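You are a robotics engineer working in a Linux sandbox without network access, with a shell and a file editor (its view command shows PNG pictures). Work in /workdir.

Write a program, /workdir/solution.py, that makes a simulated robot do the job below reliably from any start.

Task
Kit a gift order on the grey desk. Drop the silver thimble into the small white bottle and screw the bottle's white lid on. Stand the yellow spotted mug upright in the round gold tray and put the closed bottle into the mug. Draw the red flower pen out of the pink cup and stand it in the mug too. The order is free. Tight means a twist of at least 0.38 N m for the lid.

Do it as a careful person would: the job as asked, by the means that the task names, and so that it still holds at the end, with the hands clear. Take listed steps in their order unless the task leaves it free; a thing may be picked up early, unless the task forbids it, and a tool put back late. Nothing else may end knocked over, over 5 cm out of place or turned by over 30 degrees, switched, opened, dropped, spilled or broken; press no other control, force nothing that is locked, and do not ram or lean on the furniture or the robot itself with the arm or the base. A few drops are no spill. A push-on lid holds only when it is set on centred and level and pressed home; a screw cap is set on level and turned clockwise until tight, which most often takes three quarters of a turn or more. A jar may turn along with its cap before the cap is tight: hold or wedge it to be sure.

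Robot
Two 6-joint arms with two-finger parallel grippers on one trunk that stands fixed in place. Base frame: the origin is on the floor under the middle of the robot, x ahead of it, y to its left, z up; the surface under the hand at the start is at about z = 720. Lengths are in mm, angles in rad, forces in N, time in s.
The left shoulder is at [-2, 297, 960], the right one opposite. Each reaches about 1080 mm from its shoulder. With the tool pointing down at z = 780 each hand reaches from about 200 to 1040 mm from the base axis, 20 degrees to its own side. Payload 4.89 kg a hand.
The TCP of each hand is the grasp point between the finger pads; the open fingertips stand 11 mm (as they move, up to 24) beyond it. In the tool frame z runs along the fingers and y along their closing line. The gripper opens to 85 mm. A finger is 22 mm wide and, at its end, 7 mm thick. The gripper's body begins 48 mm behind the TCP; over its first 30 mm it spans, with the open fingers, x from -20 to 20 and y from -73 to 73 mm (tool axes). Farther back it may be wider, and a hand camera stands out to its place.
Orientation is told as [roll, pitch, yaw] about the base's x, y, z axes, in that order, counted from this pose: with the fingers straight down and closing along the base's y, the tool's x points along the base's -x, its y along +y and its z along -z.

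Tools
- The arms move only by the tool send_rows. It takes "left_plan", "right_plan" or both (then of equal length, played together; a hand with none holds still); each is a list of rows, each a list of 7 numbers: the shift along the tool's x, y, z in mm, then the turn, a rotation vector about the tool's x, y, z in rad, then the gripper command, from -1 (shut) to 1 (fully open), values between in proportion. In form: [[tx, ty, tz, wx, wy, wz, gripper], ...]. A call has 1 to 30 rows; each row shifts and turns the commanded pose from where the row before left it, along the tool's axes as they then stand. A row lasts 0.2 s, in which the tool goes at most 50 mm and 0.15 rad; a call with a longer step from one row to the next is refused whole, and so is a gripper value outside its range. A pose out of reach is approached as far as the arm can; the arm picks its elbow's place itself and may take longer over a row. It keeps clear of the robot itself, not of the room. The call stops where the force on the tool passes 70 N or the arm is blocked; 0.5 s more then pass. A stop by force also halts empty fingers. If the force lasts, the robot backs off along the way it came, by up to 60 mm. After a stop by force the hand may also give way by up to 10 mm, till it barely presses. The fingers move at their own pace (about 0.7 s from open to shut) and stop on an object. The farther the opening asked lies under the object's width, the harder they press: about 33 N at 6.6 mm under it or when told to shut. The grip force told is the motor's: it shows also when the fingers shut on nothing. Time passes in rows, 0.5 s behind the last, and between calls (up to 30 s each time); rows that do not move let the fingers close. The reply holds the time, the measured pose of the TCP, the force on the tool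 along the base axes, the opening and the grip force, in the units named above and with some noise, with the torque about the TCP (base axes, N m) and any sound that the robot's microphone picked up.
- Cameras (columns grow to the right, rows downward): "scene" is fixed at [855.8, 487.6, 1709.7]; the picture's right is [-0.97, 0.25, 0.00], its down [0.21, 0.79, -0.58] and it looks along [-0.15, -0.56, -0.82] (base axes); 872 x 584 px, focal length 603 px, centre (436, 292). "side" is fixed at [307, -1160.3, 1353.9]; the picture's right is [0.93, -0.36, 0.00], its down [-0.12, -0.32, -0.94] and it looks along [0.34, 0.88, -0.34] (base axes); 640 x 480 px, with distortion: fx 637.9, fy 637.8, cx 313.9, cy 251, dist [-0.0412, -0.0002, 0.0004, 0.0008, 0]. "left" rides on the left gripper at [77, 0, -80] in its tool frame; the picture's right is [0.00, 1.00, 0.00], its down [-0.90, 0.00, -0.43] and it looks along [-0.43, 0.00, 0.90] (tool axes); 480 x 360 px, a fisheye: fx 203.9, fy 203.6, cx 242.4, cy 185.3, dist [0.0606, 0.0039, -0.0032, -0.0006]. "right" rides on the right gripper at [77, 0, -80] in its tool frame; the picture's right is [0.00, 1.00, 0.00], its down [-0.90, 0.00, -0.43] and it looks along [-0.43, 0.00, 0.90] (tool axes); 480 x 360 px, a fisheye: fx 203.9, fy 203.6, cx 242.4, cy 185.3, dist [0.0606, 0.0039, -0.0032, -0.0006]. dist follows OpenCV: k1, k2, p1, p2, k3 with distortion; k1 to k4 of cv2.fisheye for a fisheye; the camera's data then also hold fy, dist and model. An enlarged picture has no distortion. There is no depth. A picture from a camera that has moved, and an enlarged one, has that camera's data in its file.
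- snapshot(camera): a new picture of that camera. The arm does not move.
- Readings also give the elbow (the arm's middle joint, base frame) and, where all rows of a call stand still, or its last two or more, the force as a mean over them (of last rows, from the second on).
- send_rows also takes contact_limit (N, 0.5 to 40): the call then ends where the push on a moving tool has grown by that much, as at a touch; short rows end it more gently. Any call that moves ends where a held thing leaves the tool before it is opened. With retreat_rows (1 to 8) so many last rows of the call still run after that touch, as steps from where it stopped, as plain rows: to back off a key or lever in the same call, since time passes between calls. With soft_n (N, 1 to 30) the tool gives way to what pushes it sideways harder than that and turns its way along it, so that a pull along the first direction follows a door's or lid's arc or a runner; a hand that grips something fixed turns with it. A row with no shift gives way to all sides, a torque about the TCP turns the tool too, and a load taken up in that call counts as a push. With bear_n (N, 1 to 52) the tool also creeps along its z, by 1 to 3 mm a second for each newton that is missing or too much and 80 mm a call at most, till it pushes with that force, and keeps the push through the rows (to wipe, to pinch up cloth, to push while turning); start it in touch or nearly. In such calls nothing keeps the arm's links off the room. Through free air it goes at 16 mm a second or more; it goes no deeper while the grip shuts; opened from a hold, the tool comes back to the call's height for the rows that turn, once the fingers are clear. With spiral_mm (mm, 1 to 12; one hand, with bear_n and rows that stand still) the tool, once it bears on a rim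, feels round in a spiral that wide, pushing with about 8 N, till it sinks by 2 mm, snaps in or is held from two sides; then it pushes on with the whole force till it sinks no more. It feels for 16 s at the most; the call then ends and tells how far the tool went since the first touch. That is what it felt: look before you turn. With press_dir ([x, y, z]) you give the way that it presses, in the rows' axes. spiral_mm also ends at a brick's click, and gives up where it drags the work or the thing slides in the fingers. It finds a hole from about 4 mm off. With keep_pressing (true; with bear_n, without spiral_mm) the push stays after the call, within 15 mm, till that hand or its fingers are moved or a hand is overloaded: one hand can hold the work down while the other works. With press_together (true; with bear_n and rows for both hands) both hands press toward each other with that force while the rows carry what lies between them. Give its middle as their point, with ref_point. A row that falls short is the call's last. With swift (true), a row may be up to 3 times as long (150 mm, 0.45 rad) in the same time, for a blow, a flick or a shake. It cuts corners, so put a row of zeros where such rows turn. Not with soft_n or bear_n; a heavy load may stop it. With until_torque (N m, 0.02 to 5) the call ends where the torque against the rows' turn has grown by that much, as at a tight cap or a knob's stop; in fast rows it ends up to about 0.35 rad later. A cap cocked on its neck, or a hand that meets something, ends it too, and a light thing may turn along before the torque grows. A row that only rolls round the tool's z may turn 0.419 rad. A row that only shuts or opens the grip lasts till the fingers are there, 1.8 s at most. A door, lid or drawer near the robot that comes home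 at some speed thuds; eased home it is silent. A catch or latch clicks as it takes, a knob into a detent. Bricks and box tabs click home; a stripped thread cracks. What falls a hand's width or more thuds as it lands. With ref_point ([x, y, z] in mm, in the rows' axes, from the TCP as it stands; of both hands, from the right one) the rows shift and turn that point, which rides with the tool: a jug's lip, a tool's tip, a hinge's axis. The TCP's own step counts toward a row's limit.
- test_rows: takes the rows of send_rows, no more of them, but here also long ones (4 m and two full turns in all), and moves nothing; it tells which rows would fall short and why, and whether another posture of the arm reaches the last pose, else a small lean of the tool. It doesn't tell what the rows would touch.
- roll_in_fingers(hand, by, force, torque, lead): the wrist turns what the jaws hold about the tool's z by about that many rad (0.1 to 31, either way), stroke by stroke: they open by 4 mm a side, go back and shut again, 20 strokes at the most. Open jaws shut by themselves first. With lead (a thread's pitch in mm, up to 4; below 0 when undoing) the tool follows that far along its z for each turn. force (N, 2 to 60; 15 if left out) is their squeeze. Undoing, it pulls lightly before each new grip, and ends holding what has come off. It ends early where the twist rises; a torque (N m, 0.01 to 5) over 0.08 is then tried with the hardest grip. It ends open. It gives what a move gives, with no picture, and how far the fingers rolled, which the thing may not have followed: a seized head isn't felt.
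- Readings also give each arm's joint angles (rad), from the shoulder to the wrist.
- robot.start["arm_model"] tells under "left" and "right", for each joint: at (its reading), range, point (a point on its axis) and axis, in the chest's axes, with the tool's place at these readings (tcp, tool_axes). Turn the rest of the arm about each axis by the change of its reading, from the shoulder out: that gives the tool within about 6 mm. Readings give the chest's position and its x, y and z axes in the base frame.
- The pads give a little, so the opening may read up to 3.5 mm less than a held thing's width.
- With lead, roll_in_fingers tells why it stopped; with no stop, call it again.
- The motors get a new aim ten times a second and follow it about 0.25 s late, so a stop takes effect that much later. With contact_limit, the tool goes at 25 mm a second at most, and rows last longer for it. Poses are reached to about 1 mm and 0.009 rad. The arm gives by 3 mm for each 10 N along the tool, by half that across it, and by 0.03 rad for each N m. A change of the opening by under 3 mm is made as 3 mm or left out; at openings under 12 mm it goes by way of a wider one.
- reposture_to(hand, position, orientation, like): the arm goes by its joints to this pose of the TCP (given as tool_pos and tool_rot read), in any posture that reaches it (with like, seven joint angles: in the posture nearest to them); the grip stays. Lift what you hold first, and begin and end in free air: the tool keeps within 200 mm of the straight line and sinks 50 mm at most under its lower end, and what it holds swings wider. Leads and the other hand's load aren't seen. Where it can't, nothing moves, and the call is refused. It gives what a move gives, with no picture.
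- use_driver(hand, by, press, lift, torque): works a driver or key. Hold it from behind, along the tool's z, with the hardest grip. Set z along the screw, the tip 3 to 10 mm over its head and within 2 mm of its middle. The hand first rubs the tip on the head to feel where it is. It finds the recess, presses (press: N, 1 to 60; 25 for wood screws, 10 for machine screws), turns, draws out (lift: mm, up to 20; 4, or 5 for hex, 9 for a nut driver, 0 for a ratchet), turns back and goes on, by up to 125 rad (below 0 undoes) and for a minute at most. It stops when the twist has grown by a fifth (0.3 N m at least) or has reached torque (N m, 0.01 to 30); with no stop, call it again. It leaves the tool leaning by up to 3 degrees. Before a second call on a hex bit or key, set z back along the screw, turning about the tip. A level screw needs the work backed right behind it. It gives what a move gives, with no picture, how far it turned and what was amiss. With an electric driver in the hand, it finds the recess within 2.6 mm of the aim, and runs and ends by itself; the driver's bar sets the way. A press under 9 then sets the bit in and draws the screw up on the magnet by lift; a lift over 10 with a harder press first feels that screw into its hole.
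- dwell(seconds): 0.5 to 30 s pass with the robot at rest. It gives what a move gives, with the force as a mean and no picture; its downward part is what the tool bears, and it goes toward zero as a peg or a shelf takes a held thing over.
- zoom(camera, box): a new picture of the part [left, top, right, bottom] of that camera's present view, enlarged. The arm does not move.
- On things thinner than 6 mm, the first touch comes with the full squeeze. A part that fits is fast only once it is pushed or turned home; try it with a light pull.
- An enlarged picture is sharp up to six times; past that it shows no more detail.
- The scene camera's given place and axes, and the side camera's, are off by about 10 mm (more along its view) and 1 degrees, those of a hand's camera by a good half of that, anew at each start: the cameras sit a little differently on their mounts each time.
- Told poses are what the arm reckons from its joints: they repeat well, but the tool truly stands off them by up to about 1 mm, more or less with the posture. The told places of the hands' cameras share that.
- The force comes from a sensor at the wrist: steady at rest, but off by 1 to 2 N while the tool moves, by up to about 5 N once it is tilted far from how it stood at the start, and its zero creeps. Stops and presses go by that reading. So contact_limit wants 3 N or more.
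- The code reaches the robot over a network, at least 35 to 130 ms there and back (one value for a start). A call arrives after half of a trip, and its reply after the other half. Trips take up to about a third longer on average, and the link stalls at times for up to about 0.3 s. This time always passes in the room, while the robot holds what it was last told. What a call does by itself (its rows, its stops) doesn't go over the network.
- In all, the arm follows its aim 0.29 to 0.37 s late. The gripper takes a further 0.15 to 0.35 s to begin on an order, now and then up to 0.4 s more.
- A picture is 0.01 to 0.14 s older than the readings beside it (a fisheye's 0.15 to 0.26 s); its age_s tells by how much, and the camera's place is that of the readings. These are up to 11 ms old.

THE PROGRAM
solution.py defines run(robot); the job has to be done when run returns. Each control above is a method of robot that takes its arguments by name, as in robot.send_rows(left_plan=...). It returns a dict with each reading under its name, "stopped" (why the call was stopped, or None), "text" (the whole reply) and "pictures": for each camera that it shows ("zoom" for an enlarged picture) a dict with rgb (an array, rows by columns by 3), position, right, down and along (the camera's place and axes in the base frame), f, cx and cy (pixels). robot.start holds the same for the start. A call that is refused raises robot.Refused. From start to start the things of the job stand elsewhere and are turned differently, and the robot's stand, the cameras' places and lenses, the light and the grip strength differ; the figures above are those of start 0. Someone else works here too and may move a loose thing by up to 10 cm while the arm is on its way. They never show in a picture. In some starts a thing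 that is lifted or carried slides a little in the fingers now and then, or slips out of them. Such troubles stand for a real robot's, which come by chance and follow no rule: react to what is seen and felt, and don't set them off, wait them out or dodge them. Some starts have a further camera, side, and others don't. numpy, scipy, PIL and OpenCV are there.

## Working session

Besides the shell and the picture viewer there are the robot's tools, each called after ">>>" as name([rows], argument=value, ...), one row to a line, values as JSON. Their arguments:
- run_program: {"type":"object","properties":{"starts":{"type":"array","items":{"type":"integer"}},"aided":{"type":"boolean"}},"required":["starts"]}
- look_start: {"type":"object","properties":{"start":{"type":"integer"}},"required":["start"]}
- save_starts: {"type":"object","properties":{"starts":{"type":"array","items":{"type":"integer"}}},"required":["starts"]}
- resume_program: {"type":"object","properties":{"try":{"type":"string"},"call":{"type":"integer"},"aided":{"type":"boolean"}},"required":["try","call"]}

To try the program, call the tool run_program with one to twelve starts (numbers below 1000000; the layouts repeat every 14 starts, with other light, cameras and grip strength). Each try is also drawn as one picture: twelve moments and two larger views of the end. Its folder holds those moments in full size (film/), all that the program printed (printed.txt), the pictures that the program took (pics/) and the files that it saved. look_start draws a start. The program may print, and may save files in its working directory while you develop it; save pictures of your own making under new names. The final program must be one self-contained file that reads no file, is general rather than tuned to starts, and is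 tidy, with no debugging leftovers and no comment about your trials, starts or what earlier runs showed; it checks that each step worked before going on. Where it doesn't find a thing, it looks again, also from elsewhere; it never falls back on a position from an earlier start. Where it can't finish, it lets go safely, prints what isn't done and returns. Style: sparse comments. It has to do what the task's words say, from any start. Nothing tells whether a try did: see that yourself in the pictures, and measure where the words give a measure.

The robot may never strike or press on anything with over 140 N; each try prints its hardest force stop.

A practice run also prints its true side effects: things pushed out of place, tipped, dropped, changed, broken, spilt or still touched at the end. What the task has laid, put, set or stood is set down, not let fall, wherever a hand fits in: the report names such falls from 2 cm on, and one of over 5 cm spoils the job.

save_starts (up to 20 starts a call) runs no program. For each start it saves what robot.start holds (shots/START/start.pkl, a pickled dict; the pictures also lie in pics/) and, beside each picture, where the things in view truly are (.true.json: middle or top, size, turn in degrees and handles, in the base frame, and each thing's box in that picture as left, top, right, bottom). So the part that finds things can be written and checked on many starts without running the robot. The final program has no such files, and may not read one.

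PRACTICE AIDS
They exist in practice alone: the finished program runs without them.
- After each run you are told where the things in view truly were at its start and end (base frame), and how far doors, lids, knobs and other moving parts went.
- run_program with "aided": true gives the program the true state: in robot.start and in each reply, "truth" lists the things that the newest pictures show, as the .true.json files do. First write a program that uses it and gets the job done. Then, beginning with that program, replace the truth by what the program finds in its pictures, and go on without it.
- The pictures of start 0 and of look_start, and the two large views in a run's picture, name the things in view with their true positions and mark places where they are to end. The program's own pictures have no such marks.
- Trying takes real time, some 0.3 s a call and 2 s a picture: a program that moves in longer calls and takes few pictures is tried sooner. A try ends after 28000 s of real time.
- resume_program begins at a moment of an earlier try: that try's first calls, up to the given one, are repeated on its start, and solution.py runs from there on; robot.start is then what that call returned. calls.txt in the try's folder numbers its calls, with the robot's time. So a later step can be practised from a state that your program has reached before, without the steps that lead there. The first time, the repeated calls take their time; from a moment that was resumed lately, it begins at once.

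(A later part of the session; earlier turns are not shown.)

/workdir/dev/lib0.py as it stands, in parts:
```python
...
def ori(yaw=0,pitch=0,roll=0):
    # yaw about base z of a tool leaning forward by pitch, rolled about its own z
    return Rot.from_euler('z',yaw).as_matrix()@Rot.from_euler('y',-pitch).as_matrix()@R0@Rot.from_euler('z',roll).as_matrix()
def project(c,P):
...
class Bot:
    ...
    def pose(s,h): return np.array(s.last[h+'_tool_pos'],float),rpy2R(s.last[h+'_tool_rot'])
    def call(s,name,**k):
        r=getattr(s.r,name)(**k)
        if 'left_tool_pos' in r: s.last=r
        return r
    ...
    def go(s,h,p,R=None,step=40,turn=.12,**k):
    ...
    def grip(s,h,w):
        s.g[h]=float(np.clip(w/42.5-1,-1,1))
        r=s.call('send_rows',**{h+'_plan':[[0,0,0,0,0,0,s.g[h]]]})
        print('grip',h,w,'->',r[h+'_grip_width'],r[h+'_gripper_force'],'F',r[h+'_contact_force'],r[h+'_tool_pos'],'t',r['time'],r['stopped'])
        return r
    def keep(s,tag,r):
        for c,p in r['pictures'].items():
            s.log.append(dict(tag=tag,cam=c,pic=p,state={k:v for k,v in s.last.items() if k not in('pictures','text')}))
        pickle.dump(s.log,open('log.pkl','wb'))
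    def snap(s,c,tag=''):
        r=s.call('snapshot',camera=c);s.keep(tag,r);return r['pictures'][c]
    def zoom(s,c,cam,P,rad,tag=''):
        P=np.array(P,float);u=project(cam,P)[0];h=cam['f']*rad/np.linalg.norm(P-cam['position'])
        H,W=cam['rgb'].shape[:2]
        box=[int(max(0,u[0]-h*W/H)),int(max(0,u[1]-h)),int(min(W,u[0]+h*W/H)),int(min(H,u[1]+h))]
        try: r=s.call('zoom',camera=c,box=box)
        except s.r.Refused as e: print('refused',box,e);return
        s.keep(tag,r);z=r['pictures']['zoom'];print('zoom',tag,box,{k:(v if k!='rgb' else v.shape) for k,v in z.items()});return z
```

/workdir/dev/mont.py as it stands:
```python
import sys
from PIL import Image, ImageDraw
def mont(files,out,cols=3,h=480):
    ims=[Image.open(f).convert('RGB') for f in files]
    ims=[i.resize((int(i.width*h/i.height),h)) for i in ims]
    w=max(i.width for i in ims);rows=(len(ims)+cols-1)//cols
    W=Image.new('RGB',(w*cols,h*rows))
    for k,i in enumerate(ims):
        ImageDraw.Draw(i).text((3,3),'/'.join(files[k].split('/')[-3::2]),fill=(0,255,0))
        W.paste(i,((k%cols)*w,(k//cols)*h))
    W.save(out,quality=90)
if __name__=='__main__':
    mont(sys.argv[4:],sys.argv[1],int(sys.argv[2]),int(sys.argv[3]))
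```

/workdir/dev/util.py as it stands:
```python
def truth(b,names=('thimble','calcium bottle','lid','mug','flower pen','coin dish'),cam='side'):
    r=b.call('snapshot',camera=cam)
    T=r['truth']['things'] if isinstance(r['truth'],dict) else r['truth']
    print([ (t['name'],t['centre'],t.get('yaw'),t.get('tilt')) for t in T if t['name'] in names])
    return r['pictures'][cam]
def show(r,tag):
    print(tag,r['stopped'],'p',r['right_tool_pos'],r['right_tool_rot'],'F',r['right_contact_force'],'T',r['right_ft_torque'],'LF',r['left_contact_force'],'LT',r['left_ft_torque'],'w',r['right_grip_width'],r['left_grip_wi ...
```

>>> resume_program(try="005_start0", call=67, aided=true)

```text
start 0: the program ran to its end; ended at 132 s after 28 calls; force stops 0; side effects: calcium bottle is still touched; calcium bottle/cap is still touched; picture: runs/007_start0/film.png
truly, at the start (base frame, mm): thimble middle [581.0, -145.0, 751.0], turned -90.0 degrees; calcium bottle middle [673.0, -156.0, 775.0], turned 147.0 degrees; mug middle [931.0, -223.0, 795.0], turned -45.0 degrees; coin dish middle [988.0, 181.0, 752.0], turned 110.0 degrees; flower pen middle [909.0, -423.0, 830.0], turned -22.0 degrees; scanner lid middle [612.0, -601.0, 880.0], turned to -0.0 degrees (shut 0.0, open 65.0); printer ink door middle [491.0, -533.0, 813.0], turned to -0.0 degrees (shut 0.0, open 85.0); ink cartridge middle [523.0, -565.0, 804.0], turned -135.0 degrees; memo pad middle [802.0, -307.0, 758.0], turned -33.0 degrees; memo pad middle [799.0, -304.0, 746.0], turned -45.0 degrees; printer middle [583.0, -625.0, 854.0], turned -135.0 degrees
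truly, at the end (base frame, mm): calcium bottle middle [673.0, -155.0, 775.0], turned 158.0 degrees; mug middle [931.0, -223.0, 795.0], turned -45.0 degrees; coin dish middle [988.0, 181.0, 752.0], turned 110.0 degrees; flower pen middle [909.0, -423.0, 830.0], turned -22.0 degrees; lid middle [673.0, -155.0, 807.0], turned 44.0 degrees; memo pad middle [799.0, -304.0, 746.0], turned -45.0 degrees; memo pad middle [802.0, -307.0, 758.0], turned -33.0 degrees; top desk drawer middle [775.0, -193.0, 442.0], slid to 0.0 (shut 0.0, open 336.0); pen cup middle [938.0, -428.0, 795.0], turned -45.0 degrees; small pail middle [1032.0, -311.0, 817.0], turned -75.0 degrees; monitor power key middle [1080.0, -81.0, 758.0], slid to -0.0 (shut 0.0, open 2.0); printer ink door middle [491.0, -533.0, 813.0], turned to -0.0 degrees (shut 0.0, open 85.0); ink cartridge middle [523.0, -565.0, 804.0], turned -135.0 degrees
truly, parts that move: scanner lid turns from 0 (shut) to 65 (open) degrees: -0 at the start, -0 to -0 on the way, -0 at the end; printer ink door turns from 0 (shut) to 85 (open) degrees: -0 at the start, -0 to -0 on the way, -0 at the end; top desk drawer slides from 0 (shut) to 336 (open) mm: 0 at the start, 0 to 0 on the way, 0 at the end; monitor power key slides from 0 (shut) to 2 (open) mm: -0 at the start, -0 to -0 on the way, -0 at the end
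20.7] [0.002, 0.003, -0.746] F [0.1, -0.8, 2.5] T [0.0, 0.07, 0.61] LF [0.9, 1.0, -2.5] LT [-0.33, -0.11, -0.7] w 37.2 37.6 t 113.1 []
[('calcium bottle', [673.0, -156.0, 775.0], 154.0, 0), ('lid', [672.0, -155.0, 807.0], 30.0, 0)]
more None p [672.3, -155.6, 820.4] [0.003, 0.003, -0.874] F [-0.1, -0.8, 2.3] T [0.02, 0.03, 0.89] LF [0.6, 1.2, -2.2] LT [-0.32, -0.09, -1.0] w 36.8 37.6 t 114.7 []
more None p [672.6, -155.9, 820.5] [0.0, 0.002, -1.021] F [2.4, -2.1, 0.2] T [0.14, -0.14, 0.81] LF [-0.9, 2.8, -2.0] LT [-0.44, 0.0, -0.95] w 37.6 37.6 t 116.2 []
[('calcium bottle', [672.0, -155.0, 775.0], 153.0, 1), ('lid', [672.0, -155.0, 807.0], 29.0, 1)]
more None p [672.1, -155.1, 820.7] [0.002, 0.002, -1.159] F [-0.2, -0.9, 2.9] T [0.02, 0.04, 0.65] LF [1.4, 1.4, -1.9] LT [-0.34, 0.01, -0.81] w 37.2 37.6 t 118.0 []
more None p [672.2, -155.2, 820.5] [0.0, 0.007, -1.295] F [-0.2, -0.6, 2.5] T [0.01, -0.07, 0.88] LF [1.1, 1.3, -1.9] LT [-0.32, 0.03, -0.96] w 37.2 37.6 t 119.5 []
[('calcium bottle', [672.0, -156.0, 775.0], 153.0, 0), ('lid', [672.0, -156.0, 807.0], 29.0, 0)]
back None p [672.2, -154.9, 820.6] [0.0, 0.004, -1.272] F [1.0, 0.6, -0.4] T [0.13, 0.0, 0.32] LF [0.5, 1.1, -1.7] LT [-0.41, -0.03, -0.44] w 37.2 37.6 t 121.1 []
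back None p [672.4, -154.9, 820.6] [0.003, 0.007, -1.246] F [0.5, 0.3, 2.2] T [0.1, 0.04, -0.21] LF [1.4, 1.4, -2.2] LT [-0.35, -0.08, 0.05] w 37.2 37.6 t 122.6 []
back None p [672.3, -155.0, 820.6] [0.002, 0.007, -1.216] F [0.2, 0.2, -0.3] T [0.08, 0.03, -0.44] LF [0.9, 0.3, -2.1] LT [-0.33, -0.07, 0.26] w 37.2 37.2 t 124.1 []
back None p [672.2, -155.5, 820.5] [0.0, 0.005, -1.182] F [0.8, 1.9, 0.1] T [0.07, 0.02, -0.66] LF [0.2, -1.2, -2.4] LT [-0.29, -0.14, 0.51] w 37.2 37.2 t 125.6 []
back None p [672.4, -155.3, 820.5] [0.002, 0.007, -1.145] F [0.4, 0.7, -0.4] T [0.04, 0.02, -0.71] LF [1.2, 0.4, -2.2] LT [-0.3, -0.08, 0.48] w 37.2 37.2 t 127.1 []
back None p [672.4, -155.3, 820.6] [0.002, 0.005, -1.103] F [0.4, 0.4, -0.5] T [0.02, 0.05, -0.71] LF [1.0, 0.2, -2.3] LT [-0.26, -0.09, 0.54] w 37.2 37.2 t 128.6 []
back None p [672.5, -155.2, 820.6] [0.0, 0.005, -1.061] F [0.0, 0.4, 2.7] T [-0.01, 0.04, -0.69] LF [0.9, 0.2, -2.5] LT [-0.29, -0.11, 0.57] w 37.2 37.2 t 130.1 []
back None p [672.5, -155.2, 820.6] [0.0, 0.005, -1.021] F [-0.1, 0.1, 2.7] T [0.01, 0.02, -0.63] LF [1.3, 0.6, -2.6] LT [-0.33, -0.09, 0.46] w 37.2 37.2 t 131.6 []
[('calcium bottle', [673.0, -155.0, 775.0], 158.0, 0), ('lid', [673.0, -155.0, 807.0], 44.0, 0)]
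```

```bash
cd /workdir/dev; cut -c1-200 ../runs/007_start0/printed.txt | head -12; cat > e7.py <<'E'
def run(robot):
    b=Bot(robot);b.g={'left':.5,'right':-1.}
    S=np.array([763.7,-74.7]);R=ori(0)
    b.go('right',[*S,955],R,step=25)
    b.go('right',[*S,880],R,step=15)
    b.go('right',[*S,825],R,step=4,contact_limit=4)
    sd=truth(b);b.zoom('side',sd,[*S,850],80,'bottle in');b.snap('right')
    z=b.pose('right')[0][2]
    b.go('right',[*S,z+3],R)
    for d in ([1,0],[-1,0],[0,1],[0,-1]):
        b.go('right',[*(S+np.array(d)*6),z+3],R,step=2)
        truth(b,('mug',))
        b.go('right',[*S,z+3],R,step=2)
    b.go('right',[*S,825],R,step=4,contact_limit=4)
    b.grip('right',41)
    b.go('right',[*S,950],R,step=15)
    b.go('right',[S[0]+77,S[1],930],R)
    c=b.snap('right');b.zoom('right',c,[*S,850],55,'in mug');truth(b)
    b.grip('right',85)
    for p,R in (([830,-380,960],ori(-.7,.7)),([800,-440,980],ori(.1,.5)),([880,-370,980],ori(-1.3,.6))):
        b.go('right',p,R)
        c=b.snap('right','pen');b.zoom('right',c,[895,-430,860],70,'pen')
E
cat lib0.py util.py e7.py > ../solution.py
```

```text
more None p [673.0, -155.9, 819.9] [-0.005, 0.0, -1.245] F [-0.3, -0.4, -0.2] T [0.03, 0.0, 0.67] LF [1.1, 0.7, -2.1] LT [-0.27, -0.07, -0.79] w 37.2 37.2 t 98.0 []
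more None p [672.9, -155.8, 819.9] [-0.005, 0.0, -1.327] F [0.2, -0.3, 0.1] T [0.02, 0.05, 0.71] LF [1.2, 1.2, -2.3] LT [-0.31, -0.08, -0.87] w 37.2 37.2 t 99.3 []
more None p [672.7, -155.7, 819.9] [-0.003, 0.0, -1.398] F [-0.1, 0.1, -0.3] T [0.0, 0.05, 0.89] LF [1.3, 1.3, -2.5] LT [-0.35, -0.05, -1.04] w 37.2 37.6 t 100.6 []
[('calcium bottle', [673.0, -156.0, 775.0], 153.0, 0), ('mug', [931.0, -223.0, 795.0], -45.0, 0), ('coin dish', [988.0, 181.0, 752.0], 110.0, 0), ('flower pen', [909.0, -423.0, 830.0], -22.0, 29), ('l
grip right 47 -> 47.2 0.0 F [2.1, -0.7, -0.4] [673.4, -156.5, 820.0] t 102.0 None
go right [ 672.7 -155.7  819.9] err [ 1.  -0.4  1.3] [ 0.003  0.003 -0.002] None F [3.0, -1.8, 1.9] T [0.02, -0.05, -0.09] w 47.2 t 105.0 []
grip right 0 -> 37.2 32.4 F [0.8, -0.1, 2.8] [672.7, -155.4, 820.7] t 107.1 None
more None p [672.9, -155.6, 820.7] [0.003, -0.002, -0.318] F [0.9, -0.8, 2.4] T [-0.01, 0.0, 0.64] LF [0.2, 1.4, -2.0] LT [-0.27, -0.06, -0.74] w 37.2 37.6 t 108.6 []
more None p [672.8, -155.8, 820.6] [0.002, 0.004, -0.452] F [0.9, -1.4, 2.9] T [0.03, 0.05, 0.95] LF [1.0, 1.3, -1.8] LT [-0.27, 0.03, -1.13] w 37.2 37.6 t 110.1 []
[('calcium bottle', [672.0, -156.0, 775.0], 153.0, 0), ('lid', [672.0, -156.0, 807.0], 29.0, 0)]
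more None p [671.8, -155.1, 820.6] [0.002, 0.005, -0.599] F [-1.4, 1.9, 0.5] T [0.0, 0.09, 0.68] LF [2.6, -0.8, -2.0] LT [-0.17, -0.05, -0.72] w 37.6 37.6 t 111.6 []
more None p [672.8, -155.8, 820.7] [0.002, 0.003, -0.746] F [0.1, -0.8, 2.5] T [0.0, 0.07, 0.61] LF [0.9, 1.0, -2.5] LT [-0.33, -0.11, -0.7] w 37.2 37.6 t 113.1 []
```

>>> resume_program(try="006_start0", call=100, aided=true)

```text
start 0: the program ran to its end; ended at 185 s after 36 calls; force stops 0; side effects: none; picture: runs/008_start0/film.png
truly, at the start (base frame, mm): thimble middle [581.0, -145.0, 751.0], turned -90.0 degrees; calcium bottle middle [673.0, -156.0, 775.0], turned 147.0 degrees; mug middle [931.0, -223.0, 795.0], turned -45.0 degrees; coin dish middle [988.0, 181.0, 752.0], turned 110.0 degrees; flower pen middle [909.0, -423.0, 830.0], turned -22.0 degrees; scanner lid middle [612.0, -601.0, 880.0], turned to -0.0 degrees (shut 0.0, open 65.0); printer ink door middle [491.0, -533.0, 813.0], turned to -0.0 degrees (shut 0.0, open 85.0); ink cartridge middle [523.0, -565.0, 804.0], turned -135.0 degrees; memo pad middle [802.0, -307.0, 758.0], turned -33.0 degrees; memo pad middle [799.0, -304.0, 746.0], turned -45.0 degrees; printer middle [583.0, -625.0, 854.0], turned -135.0 degrees
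truly, at the end (base frame, mm): calcium bottle middle [764.0, -74.0, 779.0], turned 156.0 degrees; mug middle [775.0, -85.0, 795.0], turned -44.0 degrees; coin dish middle [988.0, 181.0, 752.0], turned 110.0 degrees; flower pen middle [909.0, -423.0, 830.0], turned -22.0 degrees; pen cup middle [938.0, -428.0, 795.0], turned -45.0 degrees; memo pad middle [802.0, -307.0, 758.0], turned -33.0 degrees; small pail middle [1032.0, -311.0, 817.0], turned -75.0 degrees; memo pad middle [799.0, -304.0, 746.0], turned -45.0 degrees; lid middle [764.0, -74.0, 811.0], turned 34.0 degrees; tape dispenser middle [1068.0, -586.0, 776.0], turned -35.0 degrees; scanner lid middle [612.0, -601.0, 880.0], turned to -0.0 degrees (shut 0.0, open 65.0); monitor power key middle [1080.0, -81.0, 758.0], slid to -0.0 (shut 0.0, open 2.0); printer middle [583.0, -625.0, 854.0], turned -135.0 degrees; monitor middle [1160.0, -45.0, 947.0], turned -123.0 degrees; ink cartridge middle [523.0, -565.0, 804.0], turned -135.0 degrees
truly, parts that move: scanner lid turns from 0 (shut) to 65 (open) degrees: -0 at the start, -0 to -0 on the way, -0 at the end; printer ink door turns from 0 (shut) to 85 (open) degrees: -0 at the start, -0 to -0 on the way, -0 at the end; top desk drawer slides from 0 (shut) to 336 (open) mm: 0 at the start, 0 to 0 on the way, 0 at the end; monitor power key slides from 0 (shut) to 2 (open) mm: -0 at the start, -0 to -0 on the way, -0 at the end; keyboard tray slides from 0 (shut) to 250 (open) mm: 0 at the start, 0 to 0 on the way, 0 at the end
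.7 825. ] err [0.5 0.5 9.4] [ 0.002  0.004 -0.   ] stopped in row 3 (right hand): the force on the tool changed by as much as was asked; the commanded pose now lies on the row's line, as far along as the tool got F [-0.3, -0.2, 0.7] T [-0.03, -0.03, 0.01] w 37.6 t 168.8 []
grip right 41 -> 41.2 0.1 F [-0.2, 0.3, 0.2] [764.1, -74.2, 834.4] t 170.7 None
go right [763.7 -74.7 950. ] err [-1.  -0.2 -0.8] [ 0.    -0.007  0.   ] None F [-0.1, -0.1, -0.7] T [0.01, -0.01, 0.01] w 41.2 t 172.9 []
go right [840.7 -74.7 930. ] err [-0.4 -0.2 -0.6] [ 0.002  0.002 -0.   ] None F [0.1, -0.2, -0.4] T [0.02, 0.0, 0.0] w 41.2 t 174.3 []
zoom in mug [148, 23, 335, 164] {'position': array([ 764.1,  -75. , 1009.2]), 'right': array([-0.    ,  1.    ,  0.0037]), 'down': array([ 0.9035, -0.0015,  0.4286]), 'along': array([ 0.4286,  0.0034, -0.9035]), 'f': 399.5, 'cx': 242.6, 'cy': 469.7, 'age_s': 0.195, 'rgb': (480, 480, 3)}
[('calcium bottle', [764.0, -74.0, 779.0], 156.0, 0), ('mug', [775.0, -85.0, 795.0], -44.0, 0), ('coin dish', [988.0, 181.0, 752.0], 110.0, 0), ('flower pen', [909.0, -423.0, 830.0], -22.0, 29), ('lid', [764.0, -74.0, 811.0], 34.0, 0)]
grip right 85 -> 85.3 0.1 F [-0.3, 0.2, -0.5] [840.6, -75.0, 929.6] t 176.7 None
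go right [ 830 -380  960] err [-1.1  0.3  1.2] [ 0.001 -0.001 -0.004] None F [-1.3, 2.1, 0.0] T [-0.23, -0.15, -0.09] w 85.3 t 179.2 []
zoom pen [160, 100, 331, 228] {'position': array([ 745.9, -308.4,  972.4]), 'right': array([ 6.486e-01,  7.610e-01, -3.000e-04]), 'down': array([ 0.315 , -0.2681,  0.9105]), 'along': array([ 0.6929, -0.5906, -0.4137]), 'f': 516.9, 'cx': 230.2, 'cy': 302.4, 'age_s': 0.174, 'rgb': (480, 480, 3)}
go right [ 800 -440  980] err [ 0.7 -0.1  0.4] [-0.006  0.002  0.002] None F [-1.3, 1.1, 0.5] T [-0.13, -0.15, -0.1] w 85.3 t 181.5 []
zoom pen [167, 123, 318, 236] {'position': array([ 696.1, -450.3, 1013.9]), 'right': array([-0.1014,  0.9949, -0.0044]), 'down': array([0.5855, 0.0632, 0.8083]), 'along': array([ 0.8043,  0.0794, -0.5889]), 'f': 606.7, 'cx': 239.5, 'cy': 259.2, 'age_s': 0.181, 'rgb': (480, 480, 3)}
go right [ 880 -370  980] err [-0.5  0.1  0.5] [ 0.004 -0.002 -0.001] None F [-1.3, 1.1, -0.3] T [-0.14, -0.18, 0.08] w 85.3 t 184.7 []
zoom pen [155, 86, 326, 215] {'position': array([ 850.9, -266.2, 1002.9]), 'right': array([0.9641, 0.2656, 0.0021]), 'down': array([ 0.1327, -0.4883,  0.8625]), 'along': array([ 0.2301, -0.8313, -0.506 ]), 'f': 507.1, 'cx': 245.7, 'cy': 340.6, 'age_s': 0.175, 'rgb': (480, 480, 3)}
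```

```bash
cd /workdir/runs/008_start0; grep -v ^zoom printed.txt | cut -c1-250 | head -20; cd pics; ls *.png | tr '\n' ' ';  python3 ../../../dev/mont.py /tmp/b.jpg 3 480 $(ls *zoom.png | sort ) $(ls *right.png | head -1)
```

```text
go right [763.7 -74.7 955. ] err [ 0.6 -0.4 -0.6] [0.005 0.003 0.007] None F [0.1, -0.1, -1.1] T [0.02, 0.0, 0.02] w 37.6 t 149.8 []
go right [763.7 -74.7 880. ] err [ 0.3 -0.3  0.5] [-0.004 -0.001 -0.002] None F [0.1, 0.0, -1.1] T [0.0, 0.0, 0.02] w 37.6 t 151.4 []
go right [763.7 -74.7 825. ] err [ 0.7 -0.1  9.2] [-0.004 -0.001 -0.002] stopped in row 14 (right hand): the force on the tool changed by as much as was asked; the commanded pose now lies on the row's line, as far along as the tool got F [0.8, 0.0, 0
[('calcium bottle', [765.0, -75.0, 779.0], 156.0, 0), ('mug', [775.0, -86.0, 795.0], -45.0, 0), ('coin dish', [988.0, 181.0, 752.0], 110.0, 0), ('flower pen', [909.0, -423.0, 830.0], -22.0, 29), ('lid', [764.0, -75.0, 811.0], 34.0, 0)]
go right [763.7 -74.7 837.2] err [-0.4  0.1 -0.2] [ 0.005 -0.003 -0.002] None F [-0.1, -0.3, -1.0] T [0.03, -0.03, 0.0] w 37.6 t 155.8 []
go right [769.7 -74.7 837.2] err [ 0.  -0.8 -0.3] [-0.002  0.007 -0.002] None F [-0.3, 0.6, -1.4] T [-0.05, -0.02, 0.0] w 37.6 t 157.3 []
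[('mug', [775.0, -86.0, 795.0], -45.0, 0)]
go right [763.7 -74.7 837.2] err [-0.1  0.9  0.8] [ 0.005 -0.004  0.007] None F [0.5, -0.1, -1.3] T [0.02, 0.08, 0.0] w 37.6 t 158.9 []
go right [757.7 -74.7 837.2] err [ 0.1 -0.1 -0.4] [-0.003 -0.002 -0.002] None F [0.5, -0.1, -1.3] T [0.04, 0.06, 0.01] w 37.6 t 160.4 []
[('mug', [775.0, -86.0, 795.0], -45.0, 0)]
go right [763.7 -74.7 837.2] err [ 0.1 -0.4 -0.3] [-0.003 -0.002 -0.002] None F [0.4, 0.3, -1.1] T [-0.05, 0.03, 0.0] w 37.6 t 161.8 []
go right [763.7 -68.7 837.2] err [-0.2 -0.6 -0.2] [ 0.007  0.005 -0.002] None F [-0.1, -1.4, -0.3] T [0.11, -0.02, 0.01] w 37.6 t 163.3 []
[('mug', [775.0, -84.0, 796.0], -45.0, 1)]
go right [763.7 -74.7 837.2] err [0.6 0.8 0.3] [-0.005 -0.002 -0.002] None F [0.1, 0.4, -1.3] T [-0.07, 0.01, 0.02] w 37.6 t 164.6 []
go right [763.7 -80.7 837.2] err [-0.2  0.   0.7] [-0.003 -0.002  0.007] None F [0.8, 0.9, -0.4] T [-0.05, 0.1, 0.0] w 37.6 t 166.1 []
[('mug', [775.0, -87.0, 796.0], -45.0, 3)]
go right [763.7 -74.7 837.2] err [ 0.  -0.7 -1.2] [ 0.004  0.004 -0.   ] None F [0.1, -0.3, -0.8] T [0.04, 0.0, 0.01] w 37.6 t 167.7 []
go right [763.7 -74.7 825. ] err [0.5 0.5 9.4] [ 0.002  0.004 -0.   ] stopped in row 3 (right hand): the force on the tool changed by as much as was asked; the commanded pose now lies on the row's line, as far along as the tool got F [-0.3, -0.2, 0.7
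grip right 41 -> 41.2 0.1 F [-0.2, 0.3, 0.2] [764.1, -74.2, 834.4] t 170.7 None
go right [763.7 -74.7 950. ] err [-1.  -0.2 -0.8] [ 0.    -0.007  0.   ] None F [-0.1, -0.1, -0.7] T [0.01, -0.01, 0.01] w 41.2 t 172.9 []
132_side.png 133_zoom.png 134_right.png 137_side.png 141_side.png 144_side.png 147_side.png 154_right.png 155_zoom.png 156_side.png 160_right.png 161_zoom.png 163_right.png 164_zoom.png 166_right.png 167_zoom.png 
```

View /tmp/b.jpg

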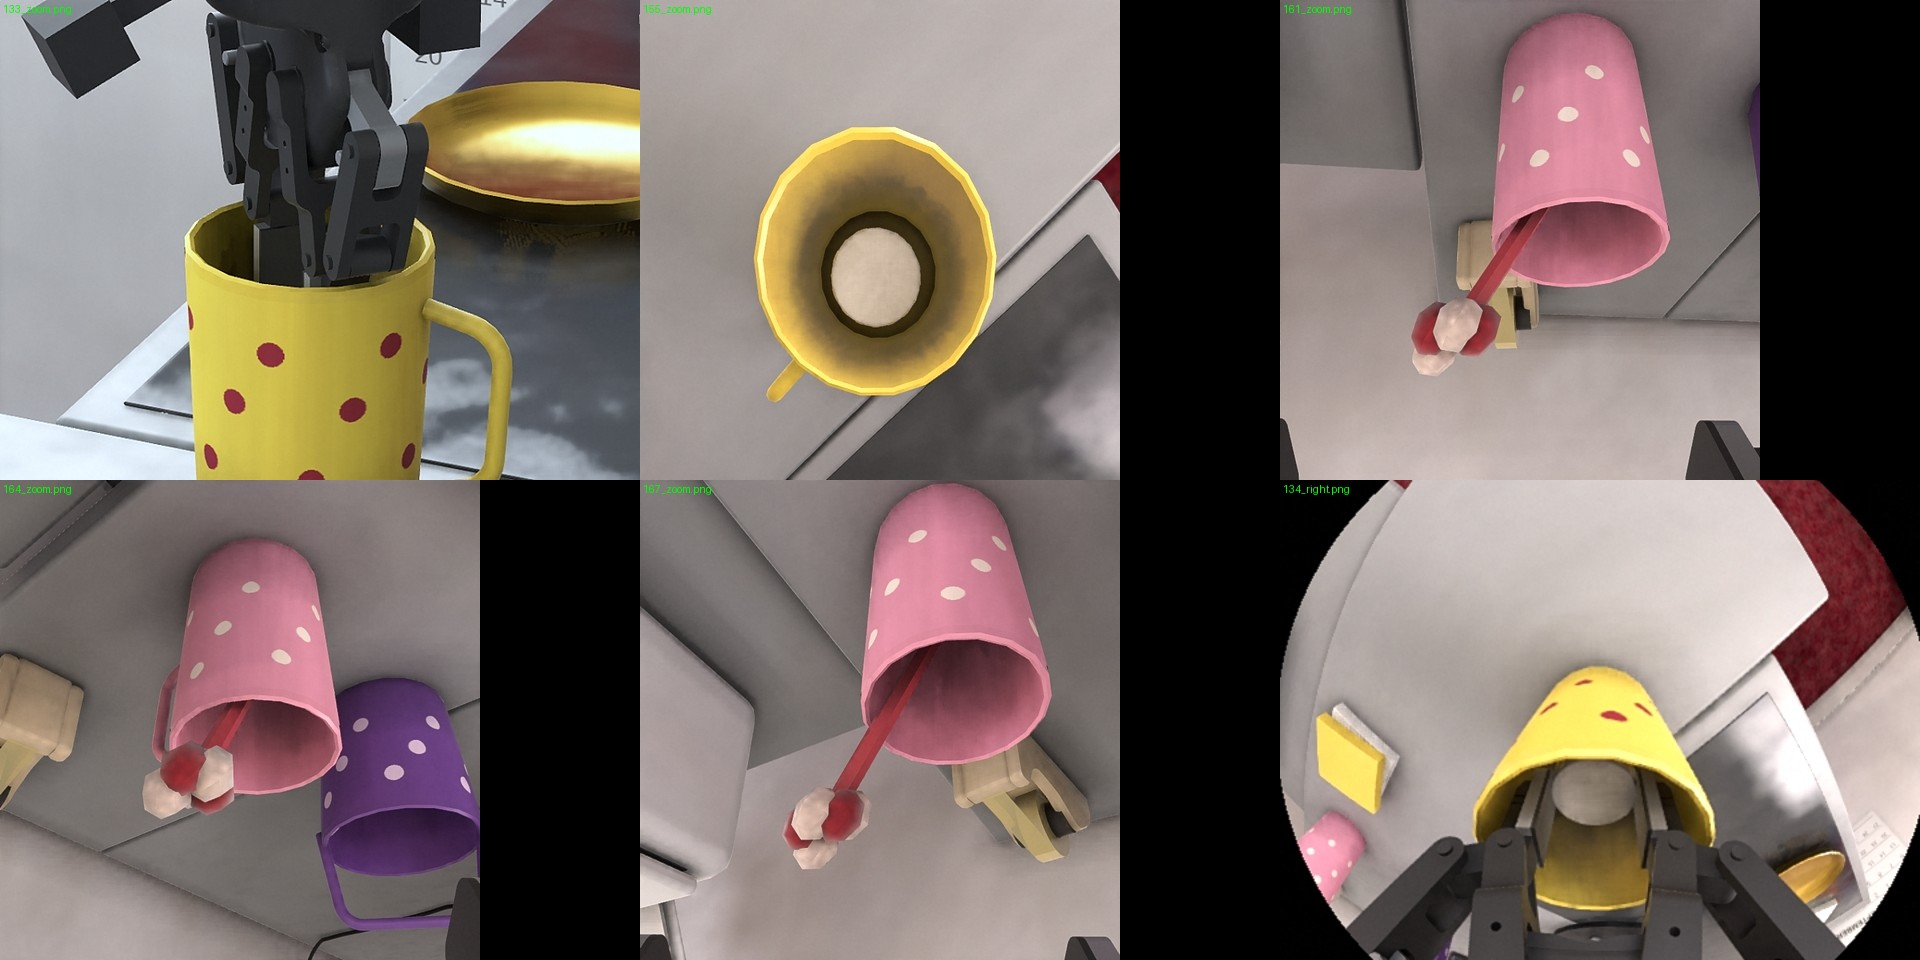

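```bash
cd /workdir/dev; cat > e8.py <<'E'
def run(robot):
    b=Bot(robot);T={}
    def upd(r):
        L=r['truth']['things'] if isinstance(r['truth'],dict) else r['truth']
        for t in L:T.setdefault(t['name'],t)
        return L
    def still(h): b.call('send_rows',**{h+'_plan':[[0,0,0,0,0,0,b.g[h]]]*2})
    def cam(h):
        p,R=b.pose(h);return dict(robot.start['pictures'][h],position=p+R@[77,0,-80],right=R[:,1],down=R@[-.903,0,-.43],along=R@[-.43,0,.903])
    def zoom(h,P,rad,tag):
        c=cam(h);u=project(c,P)[0];s=c['f']*rad/np.linalg.norm(P-c['position'])
        r=b.call('zoom',camera=h,box=[int(max(0,u[0]-s)),int(max(0,u[1]-s)),int(min(480,u[0]+s)),int(min(360,u[1]+s))]);b.last=dict(b.last,truth=upd(r));b.keep(tag,r)
    def snap(h,tag):
        r=b.call('snapshot',camera=h);upd(r);b.keep(tag,r)
    def over(h,P,R,dist):
        b.go(h,np.array(P)-R@[77,0,-80+dist],R);still(h)
    upd(robot.start)
    b.go('left',[430,250,1120],ori(0))
    over('right',[620,-170,740],ori(0),340);snap('right','survey')
    zoom('right',np.array([660,-170,740.]),200,'wide')
    C=lambda n:np.array(T[n]['centre'],float)
    for n in('thimble','calcium bottle','lid'):
        if n in T: zoom('right',C(n),45,'far '+n)
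    B=C('calcium bottle')+[0,0,35]
    for yaw,pitch,d in((0,0,190),(-1.2,0,190),(1.5,0,190),(.3,.45,260)):
        over('right',B,ori(yaw,pitch),d);zoom('right',B,38,'cal')
    for n in('thimble','lid'):
        if n in T: over('right',C(n)*[1,1,0]+[0,0,740],ori(0),255);zoom('right',C(n),45,'near '+n)
    t=T['mug'];a=np.radians(t['yaw']);M=C('mug')-16*np.array([np.cos(a),np.sin(a),0])
    b.go('right',[M[0]-120,M[1],960],ori(0,.1));still('right');snap('right','mugs');zoom('right',M,100,'mug')
    P=C('flower pen')+[-15,-7,30]
    for yaw,pitch in((-.7,.7),(-1.3,.6)):
        over('right',P,ori(yaw,pitch),220);zoom('right',P,75,'pen')
    b.go('right',[560,-330,1080],ori(0))
    D=C('coin dish')
    over('left',D,ori(-.3,.45),300);snap('left','tray');zoom('left',D,100,'trayz')
    pickle.dump(T,open('T.pkl','wb'))
E
cat lib0.py util.py e8.py | sed 's/^        print(.go/        if r["stopped"]: print('"'"'go/' > ../solution.py; grep -n "print('go" ../solution.py
```

```text
64:        if r["stopped"]: print('go',h,np.round(p,1),'err',np.round(q-p,1),np.round(Rot.from_matrix(Q@R.T).as_rotvec(),3),r['stopped'],'F',r[h+'_contact_force'],'T',r[h+'_ft_torque'],'w',r[h+'_grip_width'],'t',r['time'],list(r.get('pictures',{})))
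```

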